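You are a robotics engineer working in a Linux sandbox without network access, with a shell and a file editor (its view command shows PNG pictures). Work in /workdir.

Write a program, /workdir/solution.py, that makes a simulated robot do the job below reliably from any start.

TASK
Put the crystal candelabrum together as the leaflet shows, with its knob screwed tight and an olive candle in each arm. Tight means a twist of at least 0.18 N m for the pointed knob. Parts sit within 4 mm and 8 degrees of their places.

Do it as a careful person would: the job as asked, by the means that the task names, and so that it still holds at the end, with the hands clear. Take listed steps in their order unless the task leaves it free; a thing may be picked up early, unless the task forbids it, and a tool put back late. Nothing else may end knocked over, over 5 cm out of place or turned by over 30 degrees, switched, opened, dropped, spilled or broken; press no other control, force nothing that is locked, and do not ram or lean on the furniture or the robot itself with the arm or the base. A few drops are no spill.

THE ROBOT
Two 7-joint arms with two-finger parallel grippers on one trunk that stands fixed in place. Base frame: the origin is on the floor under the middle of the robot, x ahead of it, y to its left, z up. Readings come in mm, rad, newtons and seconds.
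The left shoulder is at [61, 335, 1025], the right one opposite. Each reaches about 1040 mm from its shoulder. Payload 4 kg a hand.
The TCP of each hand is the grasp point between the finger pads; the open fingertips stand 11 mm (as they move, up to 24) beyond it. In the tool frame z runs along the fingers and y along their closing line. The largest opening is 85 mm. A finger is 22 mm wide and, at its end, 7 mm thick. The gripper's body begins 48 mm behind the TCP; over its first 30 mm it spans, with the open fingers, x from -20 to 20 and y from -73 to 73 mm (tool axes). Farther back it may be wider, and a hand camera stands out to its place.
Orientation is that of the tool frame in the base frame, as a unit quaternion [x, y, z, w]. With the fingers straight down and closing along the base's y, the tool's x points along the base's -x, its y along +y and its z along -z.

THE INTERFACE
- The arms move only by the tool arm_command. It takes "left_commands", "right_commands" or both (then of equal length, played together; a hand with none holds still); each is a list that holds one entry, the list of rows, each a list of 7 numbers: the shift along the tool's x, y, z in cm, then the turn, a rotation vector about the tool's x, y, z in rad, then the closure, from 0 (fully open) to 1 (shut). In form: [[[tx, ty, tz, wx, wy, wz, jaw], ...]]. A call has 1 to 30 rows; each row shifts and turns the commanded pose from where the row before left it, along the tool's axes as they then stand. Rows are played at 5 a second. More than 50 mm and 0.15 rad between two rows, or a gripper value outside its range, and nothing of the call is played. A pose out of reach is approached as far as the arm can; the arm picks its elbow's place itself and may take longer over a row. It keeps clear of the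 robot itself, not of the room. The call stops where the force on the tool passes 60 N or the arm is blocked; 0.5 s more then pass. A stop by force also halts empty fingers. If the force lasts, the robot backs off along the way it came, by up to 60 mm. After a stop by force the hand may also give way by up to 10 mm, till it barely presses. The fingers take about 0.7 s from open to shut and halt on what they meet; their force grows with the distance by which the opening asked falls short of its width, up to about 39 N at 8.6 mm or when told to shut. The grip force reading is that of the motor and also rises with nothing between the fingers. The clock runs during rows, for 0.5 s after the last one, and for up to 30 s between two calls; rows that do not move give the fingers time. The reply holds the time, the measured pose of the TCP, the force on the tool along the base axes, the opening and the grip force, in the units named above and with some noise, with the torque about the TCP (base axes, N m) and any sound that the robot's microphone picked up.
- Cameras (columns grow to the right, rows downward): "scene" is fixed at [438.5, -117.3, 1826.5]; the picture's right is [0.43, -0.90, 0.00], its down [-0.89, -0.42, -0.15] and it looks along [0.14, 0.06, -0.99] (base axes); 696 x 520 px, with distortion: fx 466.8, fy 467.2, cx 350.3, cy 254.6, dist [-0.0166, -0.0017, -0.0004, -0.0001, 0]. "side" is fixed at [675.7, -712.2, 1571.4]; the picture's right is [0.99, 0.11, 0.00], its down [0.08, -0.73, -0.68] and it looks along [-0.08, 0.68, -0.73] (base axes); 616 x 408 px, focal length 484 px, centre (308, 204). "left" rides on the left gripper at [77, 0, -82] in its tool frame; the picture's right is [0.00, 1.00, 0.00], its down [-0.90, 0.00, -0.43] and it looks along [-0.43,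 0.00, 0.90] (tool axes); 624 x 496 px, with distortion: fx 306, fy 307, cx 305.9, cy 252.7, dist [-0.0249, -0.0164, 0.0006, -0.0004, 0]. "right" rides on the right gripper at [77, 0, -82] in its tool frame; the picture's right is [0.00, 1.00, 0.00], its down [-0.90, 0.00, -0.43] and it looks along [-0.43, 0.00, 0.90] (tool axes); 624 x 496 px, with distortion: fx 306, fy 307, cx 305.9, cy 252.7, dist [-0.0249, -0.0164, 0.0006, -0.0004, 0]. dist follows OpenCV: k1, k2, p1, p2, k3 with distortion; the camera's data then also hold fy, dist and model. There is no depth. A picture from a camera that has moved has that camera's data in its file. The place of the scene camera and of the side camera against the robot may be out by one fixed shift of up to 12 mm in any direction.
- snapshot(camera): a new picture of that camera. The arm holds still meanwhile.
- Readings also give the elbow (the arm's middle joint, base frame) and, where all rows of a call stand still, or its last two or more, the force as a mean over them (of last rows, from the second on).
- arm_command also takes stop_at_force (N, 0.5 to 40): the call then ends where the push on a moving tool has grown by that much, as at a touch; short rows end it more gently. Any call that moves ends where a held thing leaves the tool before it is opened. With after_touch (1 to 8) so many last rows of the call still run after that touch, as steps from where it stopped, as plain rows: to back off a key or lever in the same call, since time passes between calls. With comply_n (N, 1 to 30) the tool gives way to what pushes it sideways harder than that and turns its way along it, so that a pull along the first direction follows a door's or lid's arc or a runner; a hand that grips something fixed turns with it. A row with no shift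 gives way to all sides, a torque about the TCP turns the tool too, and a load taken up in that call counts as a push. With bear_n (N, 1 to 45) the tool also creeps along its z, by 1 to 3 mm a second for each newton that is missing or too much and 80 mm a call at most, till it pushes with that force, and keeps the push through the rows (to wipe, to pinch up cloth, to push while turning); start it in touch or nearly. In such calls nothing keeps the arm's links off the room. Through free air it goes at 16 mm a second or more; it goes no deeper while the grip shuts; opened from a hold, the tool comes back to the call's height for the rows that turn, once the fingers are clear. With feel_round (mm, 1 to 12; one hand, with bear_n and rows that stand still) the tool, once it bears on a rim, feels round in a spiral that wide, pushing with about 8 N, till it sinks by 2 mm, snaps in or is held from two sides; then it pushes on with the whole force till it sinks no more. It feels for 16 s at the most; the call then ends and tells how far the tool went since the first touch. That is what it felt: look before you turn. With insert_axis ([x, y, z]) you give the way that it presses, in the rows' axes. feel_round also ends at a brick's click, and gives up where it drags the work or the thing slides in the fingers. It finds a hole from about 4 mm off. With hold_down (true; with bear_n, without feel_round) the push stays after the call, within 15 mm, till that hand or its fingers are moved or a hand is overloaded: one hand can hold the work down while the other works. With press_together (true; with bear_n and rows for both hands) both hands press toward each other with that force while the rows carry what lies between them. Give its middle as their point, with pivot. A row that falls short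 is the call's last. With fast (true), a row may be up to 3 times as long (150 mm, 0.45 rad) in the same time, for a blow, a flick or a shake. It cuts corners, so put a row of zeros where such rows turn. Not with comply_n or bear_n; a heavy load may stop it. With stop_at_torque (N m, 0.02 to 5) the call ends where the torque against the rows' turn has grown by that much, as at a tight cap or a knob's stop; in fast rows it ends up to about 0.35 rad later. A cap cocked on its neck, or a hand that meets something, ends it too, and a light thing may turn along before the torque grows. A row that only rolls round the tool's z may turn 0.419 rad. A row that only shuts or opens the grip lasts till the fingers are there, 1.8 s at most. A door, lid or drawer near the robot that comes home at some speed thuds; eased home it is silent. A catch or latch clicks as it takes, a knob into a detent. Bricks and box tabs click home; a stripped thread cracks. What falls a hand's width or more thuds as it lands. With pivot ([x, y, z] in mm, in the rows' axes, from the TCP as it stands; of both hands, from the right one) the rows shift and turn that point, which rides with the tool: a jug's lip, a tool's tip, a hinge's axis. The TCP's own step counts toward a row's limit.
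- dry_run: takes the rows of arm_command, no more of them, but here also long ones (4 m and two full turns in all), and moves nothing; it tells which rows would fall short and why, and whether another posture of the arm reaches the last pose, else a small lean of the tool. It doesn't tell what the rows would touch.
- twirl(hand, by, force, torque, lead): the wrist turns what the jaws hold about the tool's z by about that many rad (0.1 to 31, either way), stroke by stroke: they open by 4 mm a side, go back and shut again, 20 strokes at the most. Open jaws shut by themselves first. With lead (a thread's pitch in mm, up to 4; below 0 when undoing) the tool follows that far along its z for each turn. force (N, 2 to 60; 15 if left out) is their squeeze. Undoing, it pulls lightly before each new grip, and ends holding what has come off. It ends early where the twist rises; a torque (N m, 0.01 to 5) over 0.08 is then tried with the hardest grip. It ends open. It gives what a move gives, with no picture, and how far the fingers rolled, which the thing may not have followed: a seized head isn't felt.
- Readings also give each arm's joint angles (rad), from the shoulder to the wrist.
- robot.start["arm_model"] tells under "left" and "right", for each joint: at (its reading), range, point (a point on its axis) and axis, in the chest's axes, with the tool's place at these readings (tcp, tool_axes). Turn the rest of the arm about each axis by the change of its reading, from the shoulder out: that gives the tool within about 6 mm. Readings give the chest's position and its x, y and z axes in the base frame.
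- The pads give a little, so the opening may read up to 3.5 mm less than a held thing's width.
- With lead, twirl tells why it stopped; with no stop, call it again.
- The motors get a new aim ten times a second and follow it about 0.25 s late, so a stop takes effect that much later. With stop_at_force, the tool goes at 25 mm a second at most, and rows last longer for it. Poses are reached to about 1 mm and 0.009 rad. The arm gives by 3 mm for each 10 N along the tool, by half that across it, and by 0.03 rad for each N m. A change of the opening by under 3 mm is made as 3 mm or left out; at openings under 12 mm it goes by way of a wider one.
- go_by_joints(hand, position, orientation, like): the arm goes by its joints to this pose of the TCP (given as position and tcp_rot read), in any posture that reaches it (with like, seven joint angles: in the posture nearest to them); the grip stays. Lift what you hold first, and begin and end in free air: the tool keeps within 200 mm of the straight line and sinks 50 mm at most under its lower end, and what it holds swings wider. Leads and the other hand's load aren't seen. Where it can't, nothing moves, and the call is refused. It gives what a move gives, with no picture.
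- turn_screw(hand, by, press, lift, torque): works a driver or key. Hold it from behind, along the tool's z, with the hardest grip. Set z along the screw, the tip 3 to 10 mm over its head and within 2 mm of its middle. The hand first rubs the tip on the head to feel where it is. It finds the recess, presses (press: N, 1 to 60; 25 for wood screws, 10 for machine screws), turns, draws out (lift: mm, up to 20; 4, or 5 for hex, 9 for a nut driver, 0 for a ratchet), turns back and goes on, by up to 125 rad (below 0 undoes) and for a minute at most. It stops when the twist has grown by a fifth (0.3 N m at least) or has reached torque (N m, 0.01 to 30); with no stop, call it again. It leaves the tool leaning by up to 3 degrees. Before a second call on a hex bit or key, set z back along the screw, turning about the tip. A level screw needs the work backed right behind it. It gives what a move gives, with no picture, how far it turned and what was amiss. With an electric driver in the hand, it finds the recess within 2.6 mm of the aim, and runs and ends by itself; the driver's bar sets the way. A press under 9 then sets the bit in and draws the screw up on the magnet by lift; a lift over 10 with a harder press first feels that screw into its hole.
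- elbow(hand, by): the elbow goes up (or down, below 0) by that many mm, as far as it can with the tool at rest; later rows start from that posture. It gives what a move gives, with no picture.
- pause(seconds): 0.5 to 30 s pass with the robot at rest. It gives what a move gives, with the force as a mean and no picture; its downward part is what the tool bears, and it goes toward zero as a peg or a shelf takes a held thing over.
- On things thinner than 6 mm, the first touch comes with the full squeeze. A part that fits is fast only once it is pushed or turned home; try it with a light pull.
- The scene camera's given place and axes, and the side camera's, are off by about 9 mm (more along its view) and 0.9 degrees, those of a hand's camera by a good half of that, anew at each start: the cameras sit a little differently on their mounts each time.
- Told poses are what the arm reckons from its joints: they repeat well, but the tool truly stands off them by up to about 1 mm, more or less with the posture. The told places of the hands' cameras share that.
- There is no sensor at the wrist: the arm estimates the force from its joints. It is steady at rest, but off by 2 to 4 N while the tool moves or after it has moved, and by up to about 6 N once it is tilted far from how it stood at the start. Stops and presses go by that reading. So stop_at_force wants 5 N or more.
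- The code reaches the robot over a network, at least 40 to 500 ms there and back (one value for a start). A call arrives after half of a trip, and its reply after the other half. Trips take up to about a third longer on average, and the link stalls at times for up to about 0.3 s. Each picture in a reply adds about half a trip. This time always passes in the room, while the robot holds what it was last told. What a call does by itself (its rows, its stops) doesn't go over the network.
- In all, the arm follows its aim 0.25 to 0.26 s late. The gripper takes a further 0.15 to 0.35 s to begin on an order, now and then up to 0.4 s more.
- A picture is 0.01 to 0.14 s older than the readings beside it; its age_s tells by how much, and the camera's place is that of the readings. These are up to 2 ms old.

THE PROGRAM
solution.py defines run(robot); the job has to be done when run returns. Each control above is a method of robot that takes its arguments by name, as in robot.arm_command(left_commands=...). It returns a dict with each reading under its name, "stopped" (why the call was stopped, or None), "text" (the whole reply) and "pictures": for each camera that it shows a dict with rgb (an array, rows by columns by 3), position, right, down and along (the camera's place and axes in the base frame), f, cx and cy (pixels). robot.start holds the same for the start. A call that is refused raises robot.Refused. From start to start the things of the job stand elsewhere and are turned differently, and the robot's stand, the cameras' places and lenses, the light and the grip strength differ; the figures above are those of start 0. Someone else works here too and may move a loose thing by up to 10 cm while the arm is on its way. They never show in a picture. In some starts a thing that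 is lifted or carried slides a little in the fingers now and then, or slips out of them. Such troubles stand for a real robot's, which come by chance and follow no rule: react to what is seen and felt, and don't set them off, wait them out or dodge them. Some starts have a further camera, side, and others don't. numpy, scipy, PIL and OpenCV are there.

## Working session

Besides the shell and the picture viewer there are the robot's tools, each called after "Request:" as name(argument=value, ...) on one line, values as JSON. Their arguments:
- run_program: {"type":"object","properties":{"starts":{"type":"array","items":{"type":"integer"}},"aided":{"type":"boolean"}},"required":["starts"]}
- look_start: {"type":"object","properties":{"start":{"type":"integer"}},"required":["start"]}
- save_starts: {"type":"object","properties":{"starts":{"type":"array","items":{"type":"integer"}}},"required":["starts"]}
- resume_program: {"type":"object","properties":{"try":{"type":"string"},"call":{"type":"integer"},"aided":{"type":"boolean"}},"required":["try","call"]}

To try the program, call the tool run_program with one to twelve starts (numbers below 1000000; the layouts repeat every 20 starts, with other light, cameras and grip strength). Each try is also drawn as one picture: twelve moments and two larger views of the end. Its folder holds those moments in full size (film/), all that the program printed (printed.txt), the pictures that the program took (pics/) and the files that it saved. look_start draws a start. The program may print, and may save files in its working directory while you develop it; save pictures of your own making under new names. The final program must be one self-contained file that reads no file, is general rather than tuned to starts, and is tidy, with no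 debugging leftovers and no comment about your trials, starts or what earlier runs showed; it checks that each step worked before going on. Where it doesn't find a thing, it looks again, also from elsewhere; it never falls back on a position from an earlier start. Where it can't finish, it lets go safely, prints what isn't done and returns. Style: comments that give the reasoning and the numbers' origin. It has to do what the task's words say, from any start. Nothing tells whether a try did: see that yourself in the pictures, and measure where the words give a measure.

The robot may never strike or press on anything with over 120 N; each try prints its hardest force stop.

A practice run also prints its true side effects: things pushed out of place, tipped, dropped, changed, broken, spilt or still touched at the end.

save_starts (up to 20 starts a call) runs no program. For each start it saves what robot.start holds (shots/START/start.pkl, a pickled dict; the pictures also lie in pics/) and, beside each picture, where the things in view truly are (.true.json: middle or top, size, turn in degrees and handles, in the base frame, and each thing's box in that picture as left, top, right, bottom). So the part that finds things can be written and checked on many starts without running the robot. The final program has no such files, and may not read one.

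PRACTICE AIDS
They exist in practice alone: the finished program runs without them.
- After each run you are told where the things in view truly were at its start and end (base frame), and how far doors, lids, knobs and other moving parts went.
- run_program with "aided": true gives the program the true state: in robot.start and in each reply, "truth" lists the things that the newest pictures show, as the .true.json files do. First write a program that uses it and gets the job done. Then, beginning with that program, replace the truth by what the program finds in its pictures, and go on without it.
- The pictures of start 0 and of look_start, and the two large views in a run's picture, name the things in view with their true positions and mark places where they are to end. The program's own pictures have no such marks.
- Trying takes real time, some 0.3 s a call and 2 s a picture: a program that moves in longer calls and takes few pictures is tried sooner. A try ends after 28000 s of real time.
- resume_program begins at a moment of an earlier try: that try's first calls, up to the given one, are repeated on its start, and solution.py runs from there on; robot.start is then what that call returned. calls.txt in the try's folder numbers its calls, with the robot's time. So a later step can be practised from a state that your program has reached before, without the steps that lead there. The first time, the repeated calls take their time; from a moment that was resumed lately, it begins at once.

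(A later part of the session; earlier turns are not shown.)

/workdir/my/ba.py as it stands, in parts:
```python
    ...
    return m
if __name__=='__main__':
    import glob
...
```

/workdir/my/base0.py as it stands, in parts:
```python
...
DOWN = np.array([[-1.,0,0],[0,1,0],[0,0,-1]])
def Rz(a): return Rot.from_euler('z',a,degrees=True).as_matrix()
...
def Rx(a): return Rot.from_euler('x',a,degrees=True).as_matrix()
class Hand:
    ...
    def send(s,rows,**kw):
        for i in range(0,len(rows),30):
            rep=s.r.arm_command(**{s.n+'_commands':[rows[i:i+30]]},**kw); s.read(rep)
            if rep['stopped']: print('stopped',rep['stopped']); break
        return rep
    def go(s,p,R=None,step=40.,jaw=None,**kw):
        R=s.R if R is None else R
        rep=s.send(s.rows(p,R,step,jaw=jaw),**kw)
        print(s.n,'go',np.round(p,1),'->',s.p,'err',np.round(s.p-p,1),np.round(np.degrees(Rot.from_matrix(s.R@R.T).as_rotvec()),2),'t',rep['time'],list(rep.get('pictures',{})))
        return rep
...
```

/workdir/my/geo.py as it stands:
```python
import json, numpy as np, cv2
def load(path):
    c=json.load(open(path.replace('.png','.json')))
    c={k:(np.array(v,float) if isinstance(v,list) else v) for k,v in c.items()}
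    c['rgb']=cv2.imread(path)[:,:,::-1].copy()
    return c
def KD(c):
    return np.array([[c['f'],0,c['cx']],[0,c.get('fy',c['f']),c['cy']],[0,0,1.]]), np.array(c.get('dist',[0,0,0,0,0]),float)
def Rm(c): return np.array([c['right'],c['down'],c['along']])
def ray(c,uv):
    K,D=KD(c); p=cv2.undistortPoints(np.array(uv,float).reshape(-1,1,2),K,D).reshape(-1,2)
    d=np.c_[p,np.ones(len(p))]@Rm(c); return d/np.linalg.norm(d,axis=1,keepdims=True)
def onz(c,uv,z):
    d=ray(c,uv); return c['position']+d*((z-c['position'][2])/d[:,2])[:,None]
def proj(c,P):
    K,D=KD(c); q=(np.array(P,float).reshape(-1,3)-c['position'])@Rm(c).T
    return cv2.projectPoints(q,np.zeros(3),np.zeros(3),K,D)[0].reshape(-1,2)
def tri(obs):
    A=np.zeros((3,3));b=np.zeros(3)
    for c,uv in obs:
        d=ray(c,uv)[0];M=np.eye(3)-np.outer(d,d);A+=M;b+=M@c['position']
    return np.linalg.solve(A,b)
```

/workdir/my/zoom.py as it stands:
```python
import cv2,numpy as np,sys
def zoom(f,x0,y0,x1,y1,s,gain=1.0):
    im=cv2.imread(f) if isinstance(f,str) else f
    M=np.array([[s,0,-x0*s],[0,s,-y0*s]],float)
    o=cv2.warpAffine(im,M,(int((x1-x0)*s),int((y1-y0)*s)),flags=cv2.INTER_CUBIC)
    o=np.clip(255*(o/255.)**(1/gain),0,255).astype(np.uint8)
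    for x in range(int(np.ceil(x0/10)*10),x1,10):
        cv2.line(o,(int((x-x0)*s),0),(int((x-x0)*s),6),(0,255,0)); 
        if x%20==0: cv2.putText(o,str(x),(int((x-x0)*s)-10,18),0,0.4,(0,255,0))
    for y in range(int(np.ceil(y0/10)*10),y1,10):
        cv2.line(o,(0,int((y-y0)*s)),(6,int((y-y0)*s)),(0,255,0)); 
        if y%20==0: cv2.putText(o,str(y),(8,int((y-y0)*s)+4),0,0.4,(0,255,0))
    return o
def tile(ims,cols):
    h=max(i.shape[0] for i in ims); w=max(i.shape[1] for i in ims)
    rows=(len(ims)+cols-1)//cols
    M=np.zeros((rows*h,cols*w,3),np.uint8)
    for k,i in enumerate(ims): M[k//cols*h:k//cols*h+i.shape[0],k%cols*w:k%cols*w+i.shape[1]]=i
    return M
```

View /workdir/my/a.png

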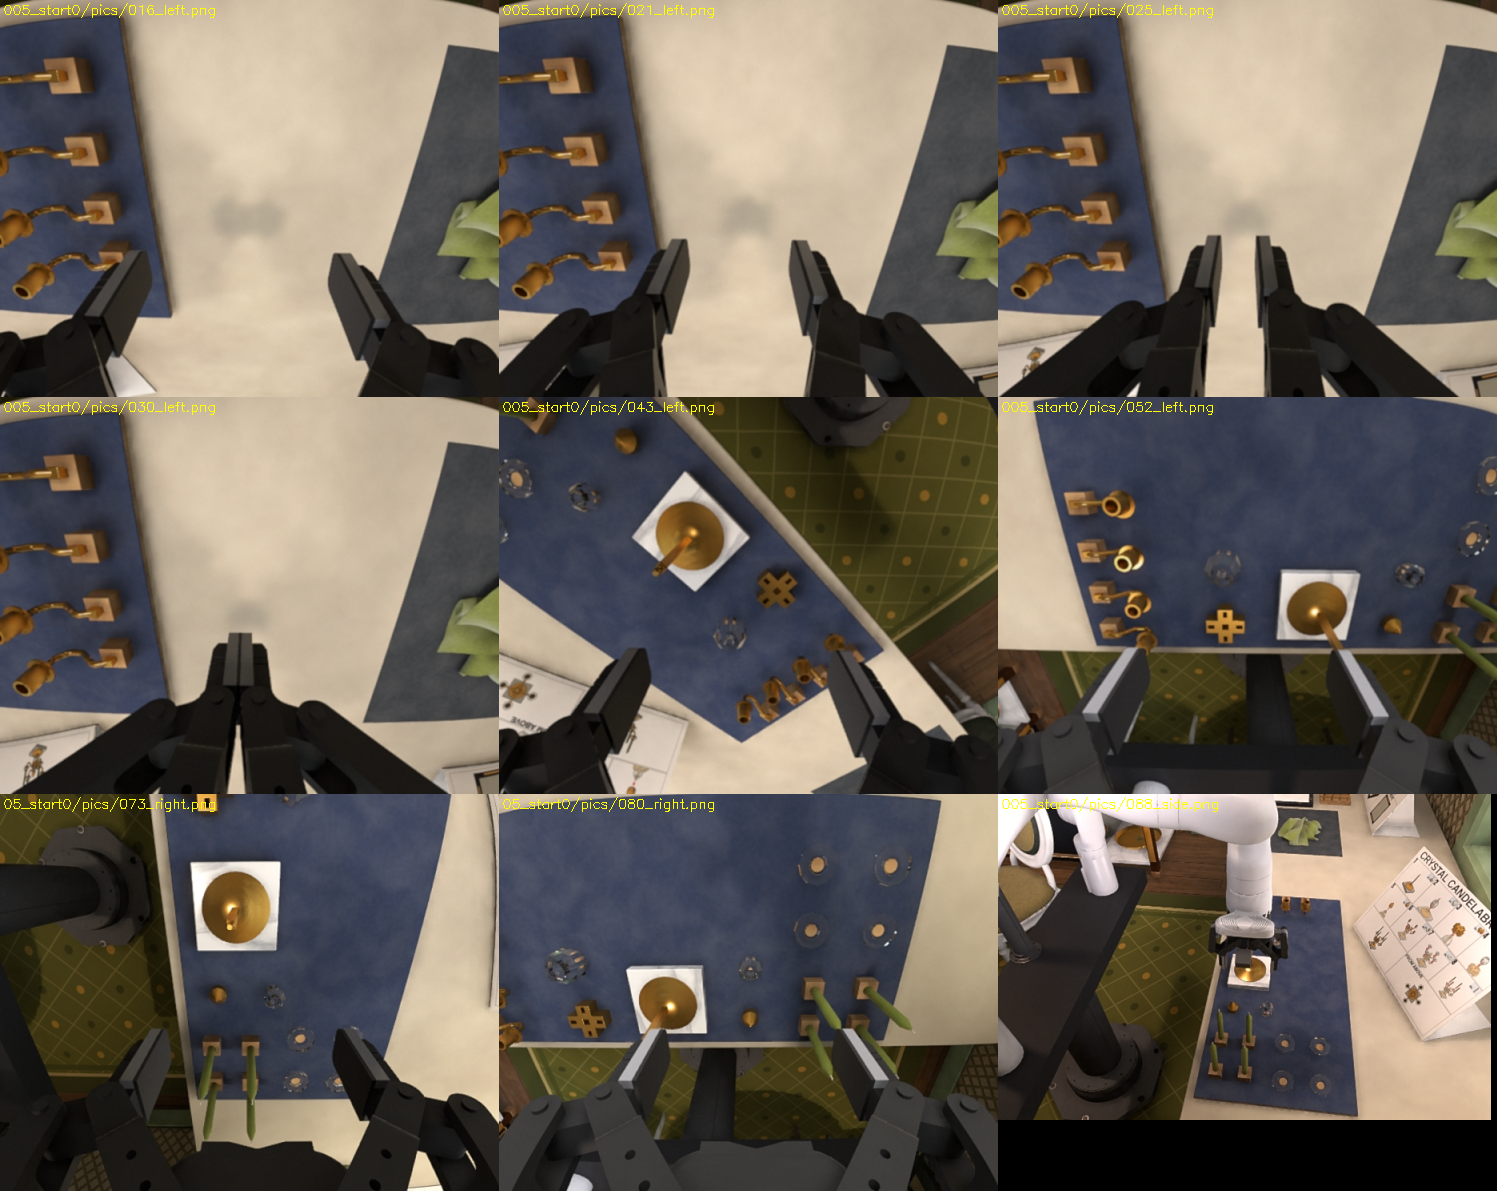

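```bash
cd /workdir
cat > my/ef.py <<'E'
import sys; sys.path.insert(0,'/workdir/my')
from geo import load
import numpy as np, cv2
from scipy.spatial import ConvexHull
from scipy.spatial.transform import Rotation as Rot
from scipy.optimize import least_squares
from scipy.ndimage import map_coordinates
np.set_printoptions(suppress=True,precision=2,linewidth=160)
def ring(r,z,n=24,ph=0.,c=(0,0)):
    a=(np.arange(n)+ph)*2*np.pi/n; return np.c_[c[0]+r*np.cos(a),c[1]+r*np.sin(a),np.full(n,float(z))]
def rect(x0,x1,y0,y1,z): return np.array([[x0,y0,z],[x1,y0,z],[x1,y1,z],[x0,y1,z]],float)
class V:
    def __init__(s,c,hand):
        s.c=c; s.hand=hand; s.R0=np.array([c['right'],c['down'],c['along']]); s.p0=np.array(c['position'])
        u,_,vt=np.linalg.svd(s.R0); s.R0=u@vt
        s.im=cv2.GaussianBlur(c['rgb'].astype(np.float32),(0,0),0.7)
        s.set(np.zeros(6))
    def set(s,m):
        s.R=Rot.from_rotvec(np.radians(m[:3])).as_matrix()@s.R0; s.p=s.p0+s.R0.T@m[3:6]
    def proj(s,P):
        q=(np.asarray(P,float).reshape(-1,3)-s.p)@s.R.T; x=q[:,0]/q[:,2]; y=q[:,1]/q[:,2]
        k1,k2,p1,p2,_=s.c.get('dist',[0]*5); r=np.minimum(x*x+y*y,2.5); g=1+k1*r+k2*r*r
        return np.c_[s.c['cx']+s.c['f']*(x*g+2*p1*x*y+p2*(r+2*x*x)), s.c['cy']+s.c.get('fy',s.c['f'])*(y*g+p1*(r+2*y*y)+2*p2*x*y)]
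    def ray(s,uv):
        K=np.array([[s.c['f'],0,s.c['cx']],[0,s.c.get('fy',s.c['f']),s.c['cy']],[0,0,1.]])
        n=cv2.undistortPointsIter(np.array(uv,float).reshape(-1,1,2),K,np.array(s.c.get('dist',[0]*5),float),None,None,(3,30,1e-6)).reshape(-1,2)
        d=np.c_[n,np.ones(len(n))]@s.R; return d/np.linalg.norm(d,axis=1,keepdims=True)
    def on(s,uv,val,ax=2):
        d=s.ray(uv); return s.p+d*((val-s.p[ax])/d[:,ax])[:,None]
    def search(s,uv,n,rng):
        t=np.arange(-rng-1,rng+1.01,0.5)
        X=(uv[:,:1]+n[:,:1]*t).astype(np.float32); Y=(uv[:,1:]+n[:,1:]*t).astype(np.float32)
        pr=np.stack([map_coordinates(s.im[:,:,k],[Y,X],order=3,mode='nearest',prefilter=False) for k in range(3)],-1)
        g=np.linalg.norm(pr[:,2:]-pr[:,:-2],axis=2); t=t[1:-1]
        pk=(g[:,1:-1]>=g[:,:-2])&(g[:,1:-1]>g[:,2:])
        sc=np.where(pk,np.sqrt(g[:,1:-1])*np.exp(-0.5*(t[1:-1]/rng)**2),0)
        i=sc.argmax(1)+1; a=np.arange(len(i)); l,c,r=g[a,i-1],g[a,i],g[a,i+1]
        off=t[i]+0.25*(l-r)/np.minimum(l-2*c+r,-1e-6)
        return off,np.where(sc.max(1)>0,c,0)
def loop(P,n):
    P=np.asarray(P); Q=np.roll(P,-1,0); t=(np.arange(n)+0.5)/n; t=0.08+0.84*t
    return (P[:,None]+(Q-P)[:,None]*t[None,:,None]).reshape(-1,3), np.repeat(Q-P,n,0)/np.repeat(np.linalg.norm(Q-P,axis=1),n)[:,None]
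def free(uv):
    return (uv[:,0]>8)&(uv[:,0]<616)&(uv[:,1]>8)&((uv[:,1]<285)|((abs(uv[:,0]-305)<85)&(uv[:,1]<420)))
def fit(views,model,x0,sig,ranges=(8,5,3,2,2),verbose=True):
    """model(x,view)->(P,T); x[:12]= mounts left,right"""
    x=np.array(x0,float); x0=x.copy(); sig=np.array(sig,float); fr=sig>0
    def setv(x):
        for v in views: v.set(x[:6] if v.hand=='left' else x[6:12])
    for rng in ranges:
        setv(x); obs=[]
        for v in views:
            P,T=model(x,v); uv=v.proj(P); d=v.proj(P+0.1*T)-uv; d/=np.linalg.norm(d,axis=1,keepdims=True); n=np.c_[d[:,1],-d[:,0]]
            off,g=v.search(uv,n,rng); ok=free(uv)&(g>5)&((P-v.p)@v.R[2]>20)
            obs.append((ok,(uv+n*off[:,None])[ok],n[ok]))
        def res(y,prior=True):
            xx=x.copy(); xx[fr]=y; setv(xx)
            r=[((v.proj(model(xx,v)[0][ok])-q)*n).sum(1) for v,(ok,q,n) in zip(views,obs)]
            return np.concatenate(r+[0.3*(y-x0[fr])/sig[fr]]) if prior else r
        x[fr]=least_squares(res,x[fr],loss='cauchy',f_scale=max(0.3,rng/5),max_nfev=15,diff_step=None).x
    r=res(x[fr],False)
    if verbose: print('n',[len(a) for a in r],'med',np.array([np.median(abs(a)) if len(a) else 0 for a in r]))
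    return x
def draw(v,P,s=3,pad=25,box=None):
    uv=v.proj(P)
    x0,y0,x1,y1=box if box else (*np.maximum(uv.min(0)-pad,0),*np.minimum(uv.max(0)+pad,[624,496]))
    o=cv2.warpAffine(v.c['rgb'][:,:,::-1],np.array([[s,0,-x0*s],[0,s,-y0*s]],float),(max(10,int((x1-x0)*s)),max(10,int((y1-y0)*s))),flags=cv2.INTER_CUBIC)
    for p in (uv-[x0,y0])*s:
        if np.all(abs(p)<5000): cv2.circle(o,(int(round(p[0]*8)),int(round(p[1]*8))),7,(0,255,0),-1,cv2.LINE_AA,3)
    return o
E
cat > my/m1.py <<'E'
from ef import *
import glob
from zoom import tile
views=[V(load(f),h) for h in ('left','right') for f in sorted(glob.glob(f'runs/005_start0/pics/*_{h}.png'))[-10:]]
views+=[V(load(f'runs/004_start0/pics/{n:03d}_left.png'),'left') for n in (18,20,24,30,32)]+[V(load(f'runs/004_start0/pics/{n:03d}_right.png'),'right') for n in (39,45,49)]
cross=np.array([[11,-29],[11,-11],[29,-11],[29,11],[11,11],[11,29],[-11,29],[-11,11],[-29,11],[-29,-11],[-11,-11],[-11,-29]],float)
def model(x,v):
    bx,by,bz,bw,hx,hy,hz,mx0,mx1,my0,my1,mz=x[12:]
    L=[loop(rect(bx-bw,bx+bw,by-bw,by+bw,bz),14),loop(np.c_[cross+[hx,hy],np.full(12,hz)],3),loop(rect(mx0,mx1,my0,my1,mz),40)]
    return np.vstack([a for a,b in L]),np.vstack([b for a,b in L])
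x0=[0.58,0.24,0.65,2,-1,1, 0,0,0,0,0,0, 600,0,759,48,575,125,767,520,860,-360,350,745]
v=views[-2]; print(v.on([(188,118)],745),v.on([(231,412)],745)); v=views[-3]; print(v.on([(377,162),(479,162),(369,256)],759))
x=fit(views,model,x0,[1,1,1,5,5,5]*2+[10]*12,ranges=(14,10,8,5,3,2,2)); print(x[:6],x[6:12],x[12:]); np.save('my/x1.npy',x)
cv2.imwrite('my/a.png',tile([draw(v,model(x,v)[0],1,box=(0,0,624,496)) for v in views[1::5]],3))
E
cd /workdir; PYTHONPATH=my python3 my/m1.py
```

```text
Traceback (most recent call last):
  File "/workdir/my/m1.py", line 1, in <module>
    from ef import *
  File "/workdir/my/ef.py", line 2, in <module>
    from geo import load
  File "/workdir/my/geo.py", line 1, in <module>
    import json, numpy as np, cv2
ModuleNotFoundError: No module named 'cv2'
```

View /workdir/my/a.png

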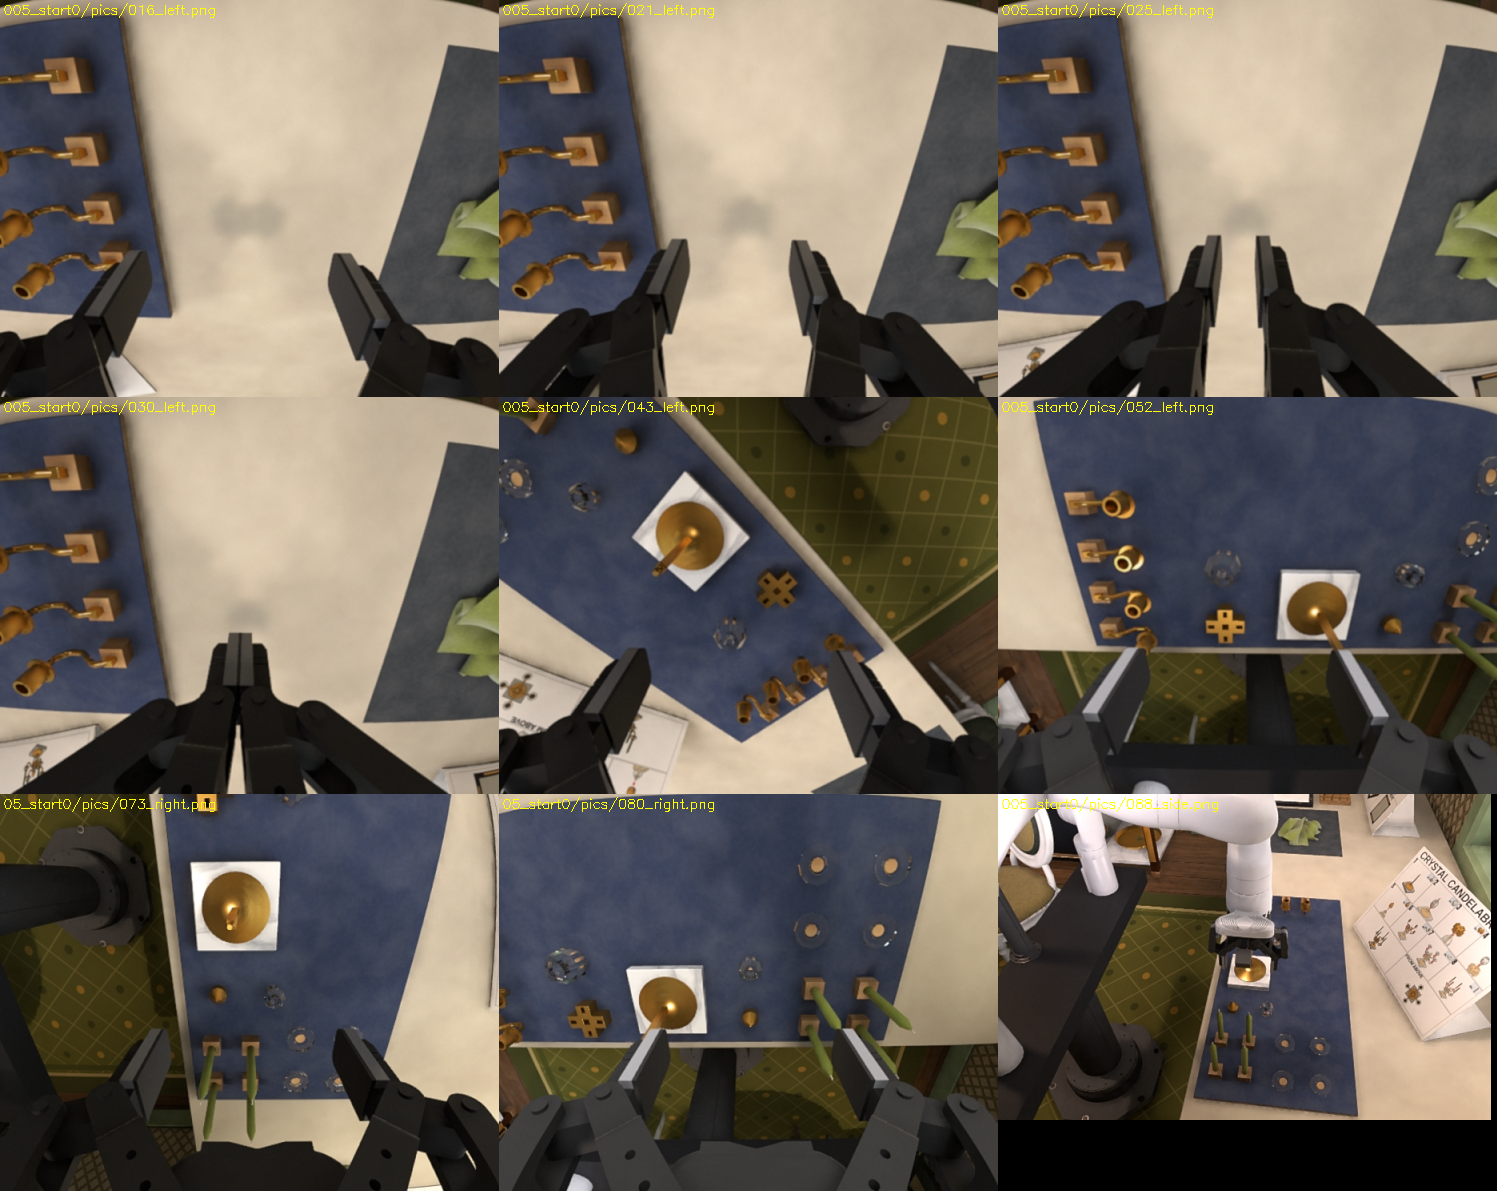

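```bash
cd /workdir; time python3 my/m1.py
```

```text
[[ 518.9  -360.62  745.  ]] [[ 849.55 -361.17  745.  ]]
[[548.07 -61.82 759.  ]
 [547.07  44.16 759.  ]
 [654.77 -60.76 759.  ]]
n [145, 132, 141, 158, 131, 140, 130, 160, 153, 130, 152, 132, 148, 125, 139, 141, 114, 138, 132, 165, 43, 68, 56, 158, 162, 150, 82, 29] med [0.23 0.14 0.18 0.31 0.23 0.17 0.21 0.34 0.21 0.2  0.45 0.32 0.21 0.26 0.11 0.12 0.26 0.15 0.19 0.28 0.49 0.26 0.32 0.24 0.32 0.21 0.27 0.08]
[ 0.73  0.19  0.58  2.87 -2.7   0.39] [ -0.     0.29  -0.21  -2.28   5.64 -11.11] [ 598.39   -3.23  762.4    48.96  574.13  126.16  766.65  519.02  869.64 -370.7   351.7   743.76]
real	0m8.071s
user	0m13.067s
sys	0m0.281s
```

```bash
cd /workdir; sed -i 's/x0=\[0.58,0.24,0.65,2,-1,1, 0,0,0,0,0,0, 600,0,759,48,575,125,767,520,860,-360,350,745\]/x0=[0.7,0.2,0.6,2.8,-2.7,0.4, 0,0,0,0,0,0, 600,0,761,54,575,125,767,520,868,-362,352,745]/' my/m1.py; python3 my/m1.py
```

```text
[[ 518.9  -360.62  745.  ]] [[ 849.55 -361.17  745.  ]]
[[548.07 -61.82 759.  ]
 [547.07  44.16 759.  ]
 [654.77 -60.76 759.  ]]
n [161, 144, 152, 169, 144, 146, 139, 169, 151, 141, 161, 142, 160, 138, 151, 143, 125, 150, 134, 176, 51, 67, 56, 173, 173, 160, 95, 29] med [0.19 0.11 0.14 0.24 0.2  0.15 0.17 0.34 0.17 0.19 0.33 0.21 0.18 0.24 0.09 0.12 0.23 0.18 0.19 0.28 0.67 0.34 0.3  0.29 0.36 0.16 0.23 0.11]
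[ 0.72  0.2   0.57  2.93 -2.61  0.32] [ -0.02   0.29  -0.21  -2.22   5.83 -11.24] [ 604.54   -9.37  762.3    55.11  574.14  126.18  766.77  519.04  869.65 -370.72  351.68  743.87]
```

View /workdir/my/a.png

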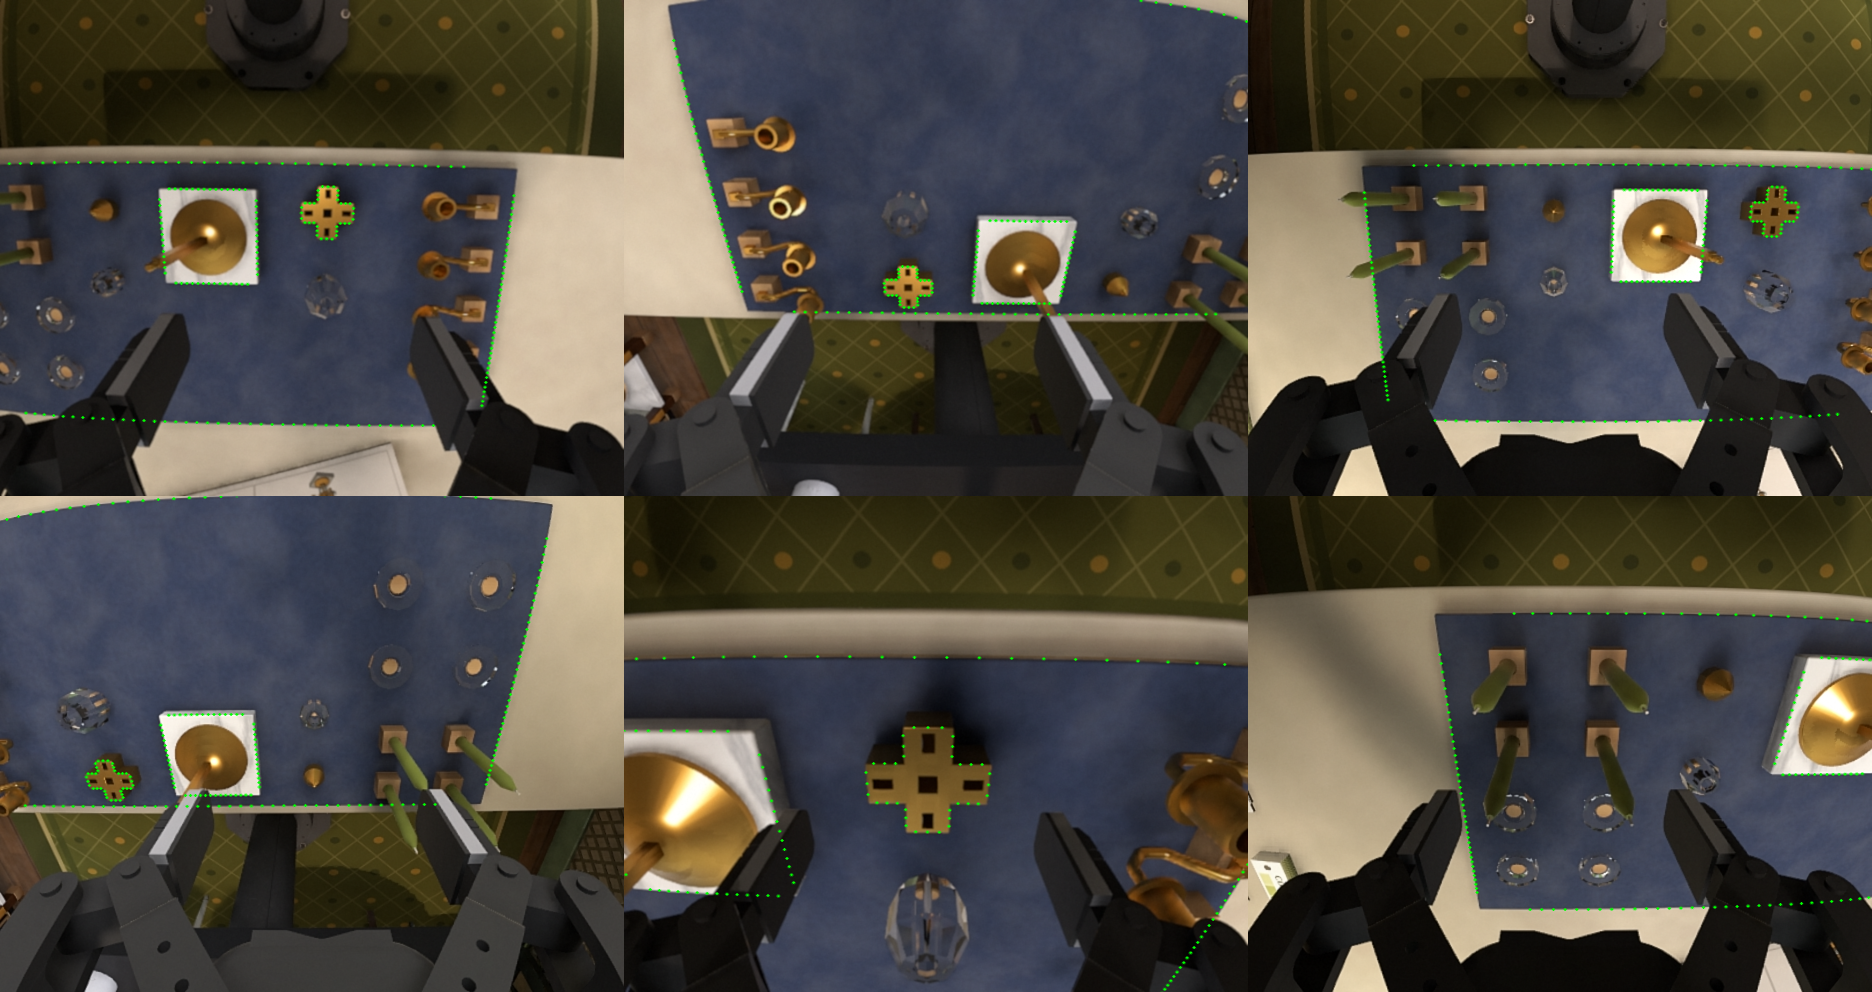

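```bash
cd /workdir; cat > my/rect.py <<'E'
from ef import *
from zoom import tile
def rectify(v,o,eu,ev,u0,u1,v0,v1,s,gain=1.3,step=5):
    U,W=np.meshgrid(u0+np.arange(int((u1-u0)*s))/s, v1-np.arange(int((v1-v0)*s))/s)
    P=np.array(o,float)+U[...,None]*np.array(eu,float)+W[...,None]*np.array(ev,float)
    uv=v.proj(P).reshape(*U.shape,2).astype(np.float32)
    im=cv2.remap(np.ascontiguousarray(v.c['rgb'][:,:,::-1]),uv[...,0],uv[...,1],cv2.INTER_CUBIC)
    im=(255*(im/255.)**(1/gain)).astype(np.uint8); g=im.copy()
    for u in range(int(np.ceil(u0/step)*step),int(u1)+1,step):
        cv2.line(g,(int((u-u0)*s),0),(int((u-u0)*s),9999),(0,255,0))
    for w in range(int(np.ceil(v0/step)*step),int(v1)+1,step):
        cv2.line(g,(0,int((v1-w)*s)),(9999,int((v1-w)*s)),(0,255,0))
    im=cv2.addWeighted(im,.8,g,.2,0)
    for u in range(int(np.ceil(u0/10)*10),int(u1)+1,10): cv2.putText(im,str(u),(int((u-u0)*s)-8,12),0,0.4,(0,255,255))
    for w in range(int(np.ceil(v0/10)*10),int(v1)+1,10): cv2.putText(im,str(w),(0,int((v1-w)*s)+4),0,0.4,(0,255,255))
    return im
def getv(f,h):
    x=np.load('/workdir/my/x1.npy'); v=V(load(f),h); v.set(x[:6] if h=='left' else x[6:12]); return v
def hcat(ims):
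    h=max(i.shape[0] for i in ims); return np.hstack([np.pad(i,((0,h-i.shape[0]),(0,4),(0,0))) for i in ims])
def vcat(ims):
    w=max(i.shape[1] for i in ims); return np.vstack([np.pad(i,((0,4),(0,w-i.shape[1]),(0,0))) for i in ims])
if __name__=='__main__':
    P='runs/004_start0/pics/'
    L=lambda n:getv(P+f'{n:03d}_left.png','left'); R=lambda n:getv(P+f'{n:03d}_right.png','right')
    Y,Z,X=[0,1,0],[0,0,1],[1,0,0]
    a=hcat([rectify(L(26),[564.3,0,745],Y,Z,215,328,-5,80,7),rectify(L(32),[604.5,-9.4,745],Y,Z,-15,15,135,195,10),rectify(L(34),[604.5,-9.4,745],Y,Z,-50,50,0,60,7)])
    b=hcat([rectify(R(42),[574.5,-135,745],Y,Z,-22,22,-8,45,10),rectify(L(32),[669.5,125,745],Y,Z,-35,35,-10,62,7),rectify(R(49),[791.5,-220,755],Y,X,-32,32,-32,32,8),rectify(R(39),[559.5,-230,745],Y,Z,-18,18,-10,140,4)])
    cv2.imwrite('my/a.png',vcat([a,b]))
E
python3 my/rect.py
```

```text
(no output)
```

View /workdir/my/a.png

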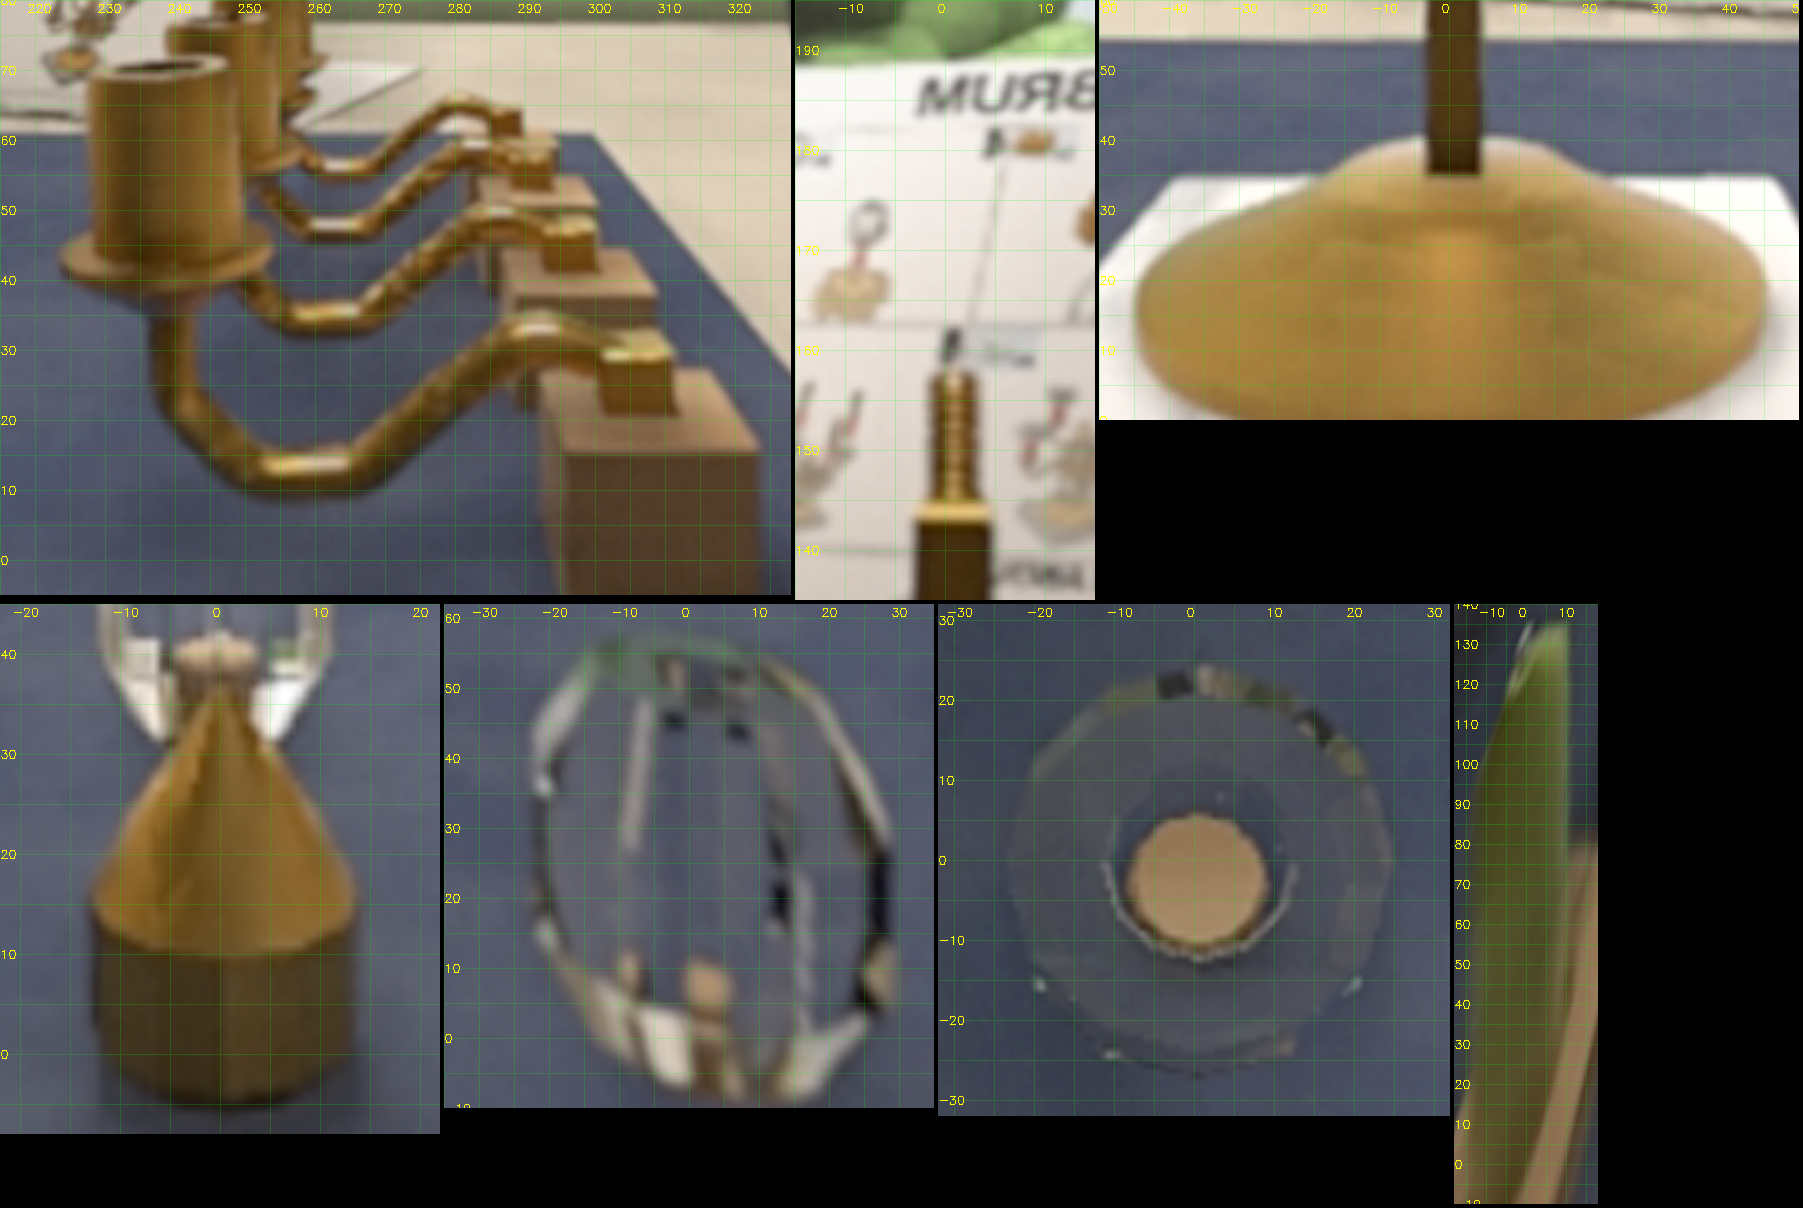

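```bash
cd /workdir
cat my/base0.py > solution.py; cat >> solution.py <<'E'
np.set_printoptions(suppress=True,precision=2)
def run(robot):
    R=Hand(robot,'right')
    R.go([640,-440,1170],Rx(-47)@DOWN); R.send([[0]*7]); robot.snapshot(camera='side')
    R.go([640,-440,1170],Rx(-47)@DOWN,jaw=0.75); R.send([[0]*6+[0.75]]*4); robot.snapshot(camera='side')
    R.go([640,-440,1170],Rx(-47)@Rz(-90)@DOWN,jaw=0); R.send([[0]*7]*3); robot.snapshot(camera='side')
    R.go([640,-440,1170],Rx(-47)@Rz(-270)@DOWN,jaw=0); R.send([[0]*7]*3); robot.snapshot(camera='side')
    R.go([500,-500,1000],DOWN)
    # fingertip reach at several openings: touch the bare table
    for j in (0,0.25,0.5,0.75,0.95):
        R.go([600,-440,790],DOWN,jaw=j); R.send([[0]*6+[j]]*4); f0=R.rep['right_force']
        R.send([[0,0,0.2,0,0,0,j]]*25,stop_at_force=5); print(j,R.rep['right_finger_gap'],R.p,R.rep['right_force'],f0)
        R.send([[0]*6+[j]]*2); print('   ',R.p,R.rep['right_force'])
    R.go([600,-440,900],DOWN)
E
```

```text
(no output)
```

Request:
run_program(starts=[0])

```text
start 0: the program ran to its end; ended at 64 s after 34 calls; force stops 0; side effects: none; picture: runs/006_start0/film.png
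truly, at the start (base frame, mm): large crystal bead middle [670.0, 125.0, 771.0], turned -90.0 degrees; small crystal bead middle [660.0, -135.0, 763.0], turned -90.0 degrees; slotted hub middle [575.0, 125.0, 756.0], turned -90.0 degrees; candle arm middle [751.0, 266.0, 781.0], turned -90.0 degrees; candle arm middle [689.0, 266.0, 781.0], turned -90.0 degrees; candle arm middle [627.0, 266.0, 781.0], turned -90.0 degrees; candle arm middle [565.0, 266.0, 781.0], turned -90.0 degrees; crystal drip ring middle [710.0, -220.0, 750.0], turned -90.0 degrees; crystal drip ring middle [710.0, -315.0, 750.0], turned -90.0 degrees; crystal drip ring middle [792.0, -220.0, 750.0], turned -90.0 degrees; crystal drip ring middle [792.0, -315.0, 750.0], turned -90.0 degrees; olive candle middle [560.0, -230.0, 807.0], turned -90.0 degrees; olive candle middle [560.0, -310.0, 807.0], turned -90.0 degrees; olive candle middle [625.0, -230.0, 807.0], turned -90.0 degrees; olive candle middle [625.0, -310.0, 807.0], turned -90.0 degrees; pointed knob middle [575.0, -135.0, 763.0], turned -90.0 degrees
truly, at the end (base frame, mm): large crystal bead middle [670.0, 125.0, 771.0], turned -90.0 degrees; small crystal bead middle [660.0, -135.0, 763.0], turned -90.0 degrees; slotted hub middle [575.0, 125.0, 756.0], turned -90.0 degrees; candle arm middle [751.0, 266.0, 781.0], turned -90.0 degrees; candle arm middle [689.0, 266.0, 781.0], turned -90.0 degrees; candle arm middle [627.0, 266.0, 781.0], turned -90.0 degrees; candle arm middle [565.0, 266.0, 781.0], turned -90.0 degrees; crystal drip ring middle [710.0, -220.0, 750.0], turned -90.0 degrees; crystal drip ring middle [710.0, -315.0, 750.0], turned -90.0 degrees; crystal drip ring middle [792.0, -220.0, 750.0], turned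 -90.0 degrees; crystal drip ring middle [792.0, -315.0, 750.0], turned -90.0 degrees; olive candle middle [560.0, -230.0, 807.0], turned -90.0 degrees; olive candle middle [560.0, -310.0, 807.0], turned -90.0 degrees; olive candle middle [625.0, -230.0, 807.0], turned -90.0 degrees; olive candle middle [625.0, -310.0, 807.0], turned -90.0 degrees; pointed knob middle [575.0, -135.0, 763.0], turned -90.0 degrees
0] -> [ 640.5 -439.9 1169.6] err [ 0.5  0.1 -0.4] [ 0.23  0.32 -0.14] t 2.7 []
right go [ 640 -440 1170] -> [ 639.8 -440.4 1170. ] err [-0.2 -0.4  0. ] [-0.39 -0.11  0.05] t 5.0 []
right go [ 640 -440 1170] -> [ 639.9 -440.3 1169.3] err [-0.1 -0.3 -0.7] [ 0.1  -0.14 -0.12] t 9.6 []
right go [ 640 -440 1170] -> [ 639.8 -439.6 1170.6] err [-0.2  0.4  0.6] [ 0.25 -0.07  0.03] t 16.2 []
right go [ 500 -500 1000] -> [ 500.5 -500.5  999.8] err [ 0.5 -0.5 -0.2] [-0.34 -0.23 -0.23] t 20.8 []
right go [ 600 -440  790] -> [ 598.4 -439.   788.7] err [-1.6  1.  -1.3] [0.   0.34 0.34] t 22.8 []
stopped stopped in row 24 (right hand): the force on the tool changed by as much as was asked; the commanded pose now lies on the row's line, as far along as the tool got
0 85.3 [ 598.  -439.1  746. ] [-0.6, 1.3, 1.5] [-0.4, 0.7, 0.0]
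    [ 598.1 -439.1  746. ] [-0.4, 1.3, 1.3]
right go [ 600 -440  790] -> [ 600.  -439.4  789.7] err [ 0.   0.6 -0.3] [ 0.23 -0.11 -0.11] t 32.0 []
stopped stopped in row 20 (right hand): the force on the tool changed by as much as was asked; the commanded pose now lies on the row's line, as far along as the tool got
0.25 64.4 [ 599.3 -439.5  753.3] [1.8, 1.1, 1.2] [0.1, 0.9, -1.3]
    [ 599.4 -439.6  753.3] [1.9, 1.0, 1.0]
right go [ 600 -440  790] -> [ 600.5 -440.   790. ] err [0.5 0.  0. ] [ 0.23 -0.11 -0.11] t 40.5 []
stopped stopped in row 19 (right hand): the force on the tool changed by as much as was asked; the commanded pose now lies on the row's line, as far along as the tool got
0.5 42.5 [ 600.5 -440.1  757.4] [-0.5, 0.7, 1.1] [-0.2, 0.1, 0.0]
    [ 600.7 -440.1  757.4] [-0.2, 0.7, 0.7]
right go [ 600 -440  790] -> [ 599.7 -440.3  789.6] err [-0.3 -0.3 -0.4] [-0.23 -0.11  0.23] t 48.6 []
stopped stopped in row 17 (right hand): the force on the tool changed by as much as was asked; the commanded pose now lies on the row's line, as far along as the tool got
0.75 21.2 [ 599.9 -440.   759.3] [1.5, 0.9, 3.8] [0.1, 2.3, 0.5]
    [ 600.  -440.   759.3] [1.4, 1.0, 3.5]
right go [ 600 -440  790] -> [ 599.2 -440.1  789.8] err [-0.8 -0.1 -0.2] [-0.23 -0.11  0.23] t 56.4 []
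stopped stopped in row 17 (right hand): the force on the tool changed by as much as was asked; the commanded pose now lies on the row's line, as far along as the tool got
0.95 4.7 [ 600.  -439.5  759.4] [-0.6, 1.9, 3.4] [2.8, 0.9, 1.0]
    [ 600.  -439.4  759.4] [-0.6, 2.0, 2.9]
right go [ 600 -440  900] -> [ 599.9 -441.3  899.9] err [-0.1 -1.3 -0.1] [ 0.23  0.11 -0.34] t 64.4 []
```

```bash
cd /workdir; python3 - <<'E'
import sys,glob; sys.path.insert(0,'my')
from rect import *
fs=sorted(glob.glob('runs/006_start0/pics/*side.png'))[1:]
DOWN=np.diag([-1.,1,-1]); Rx=Rot.from_euler('x',-47,degrees=True).as_matrix()
ims=[]
for f,yaw,ax in zip(fs,(0,0,-90,-270),(0,0,1,1)):
    R=Rx@Rot.from_euler('z',yaw,degrees=True).as_matrix()@DOWN
    ims.append(rectify(V(load(f),'s'),[640,-440,1170],R[:,ax],-R[:,2],-120,130,-40,210,3.2,gain=1.9,step=10))
cv2.imwrite('my/a.png',vcat([hcat(ims[:2]),hcat(ims[2:])]))
E
```

```text
(no output)
```

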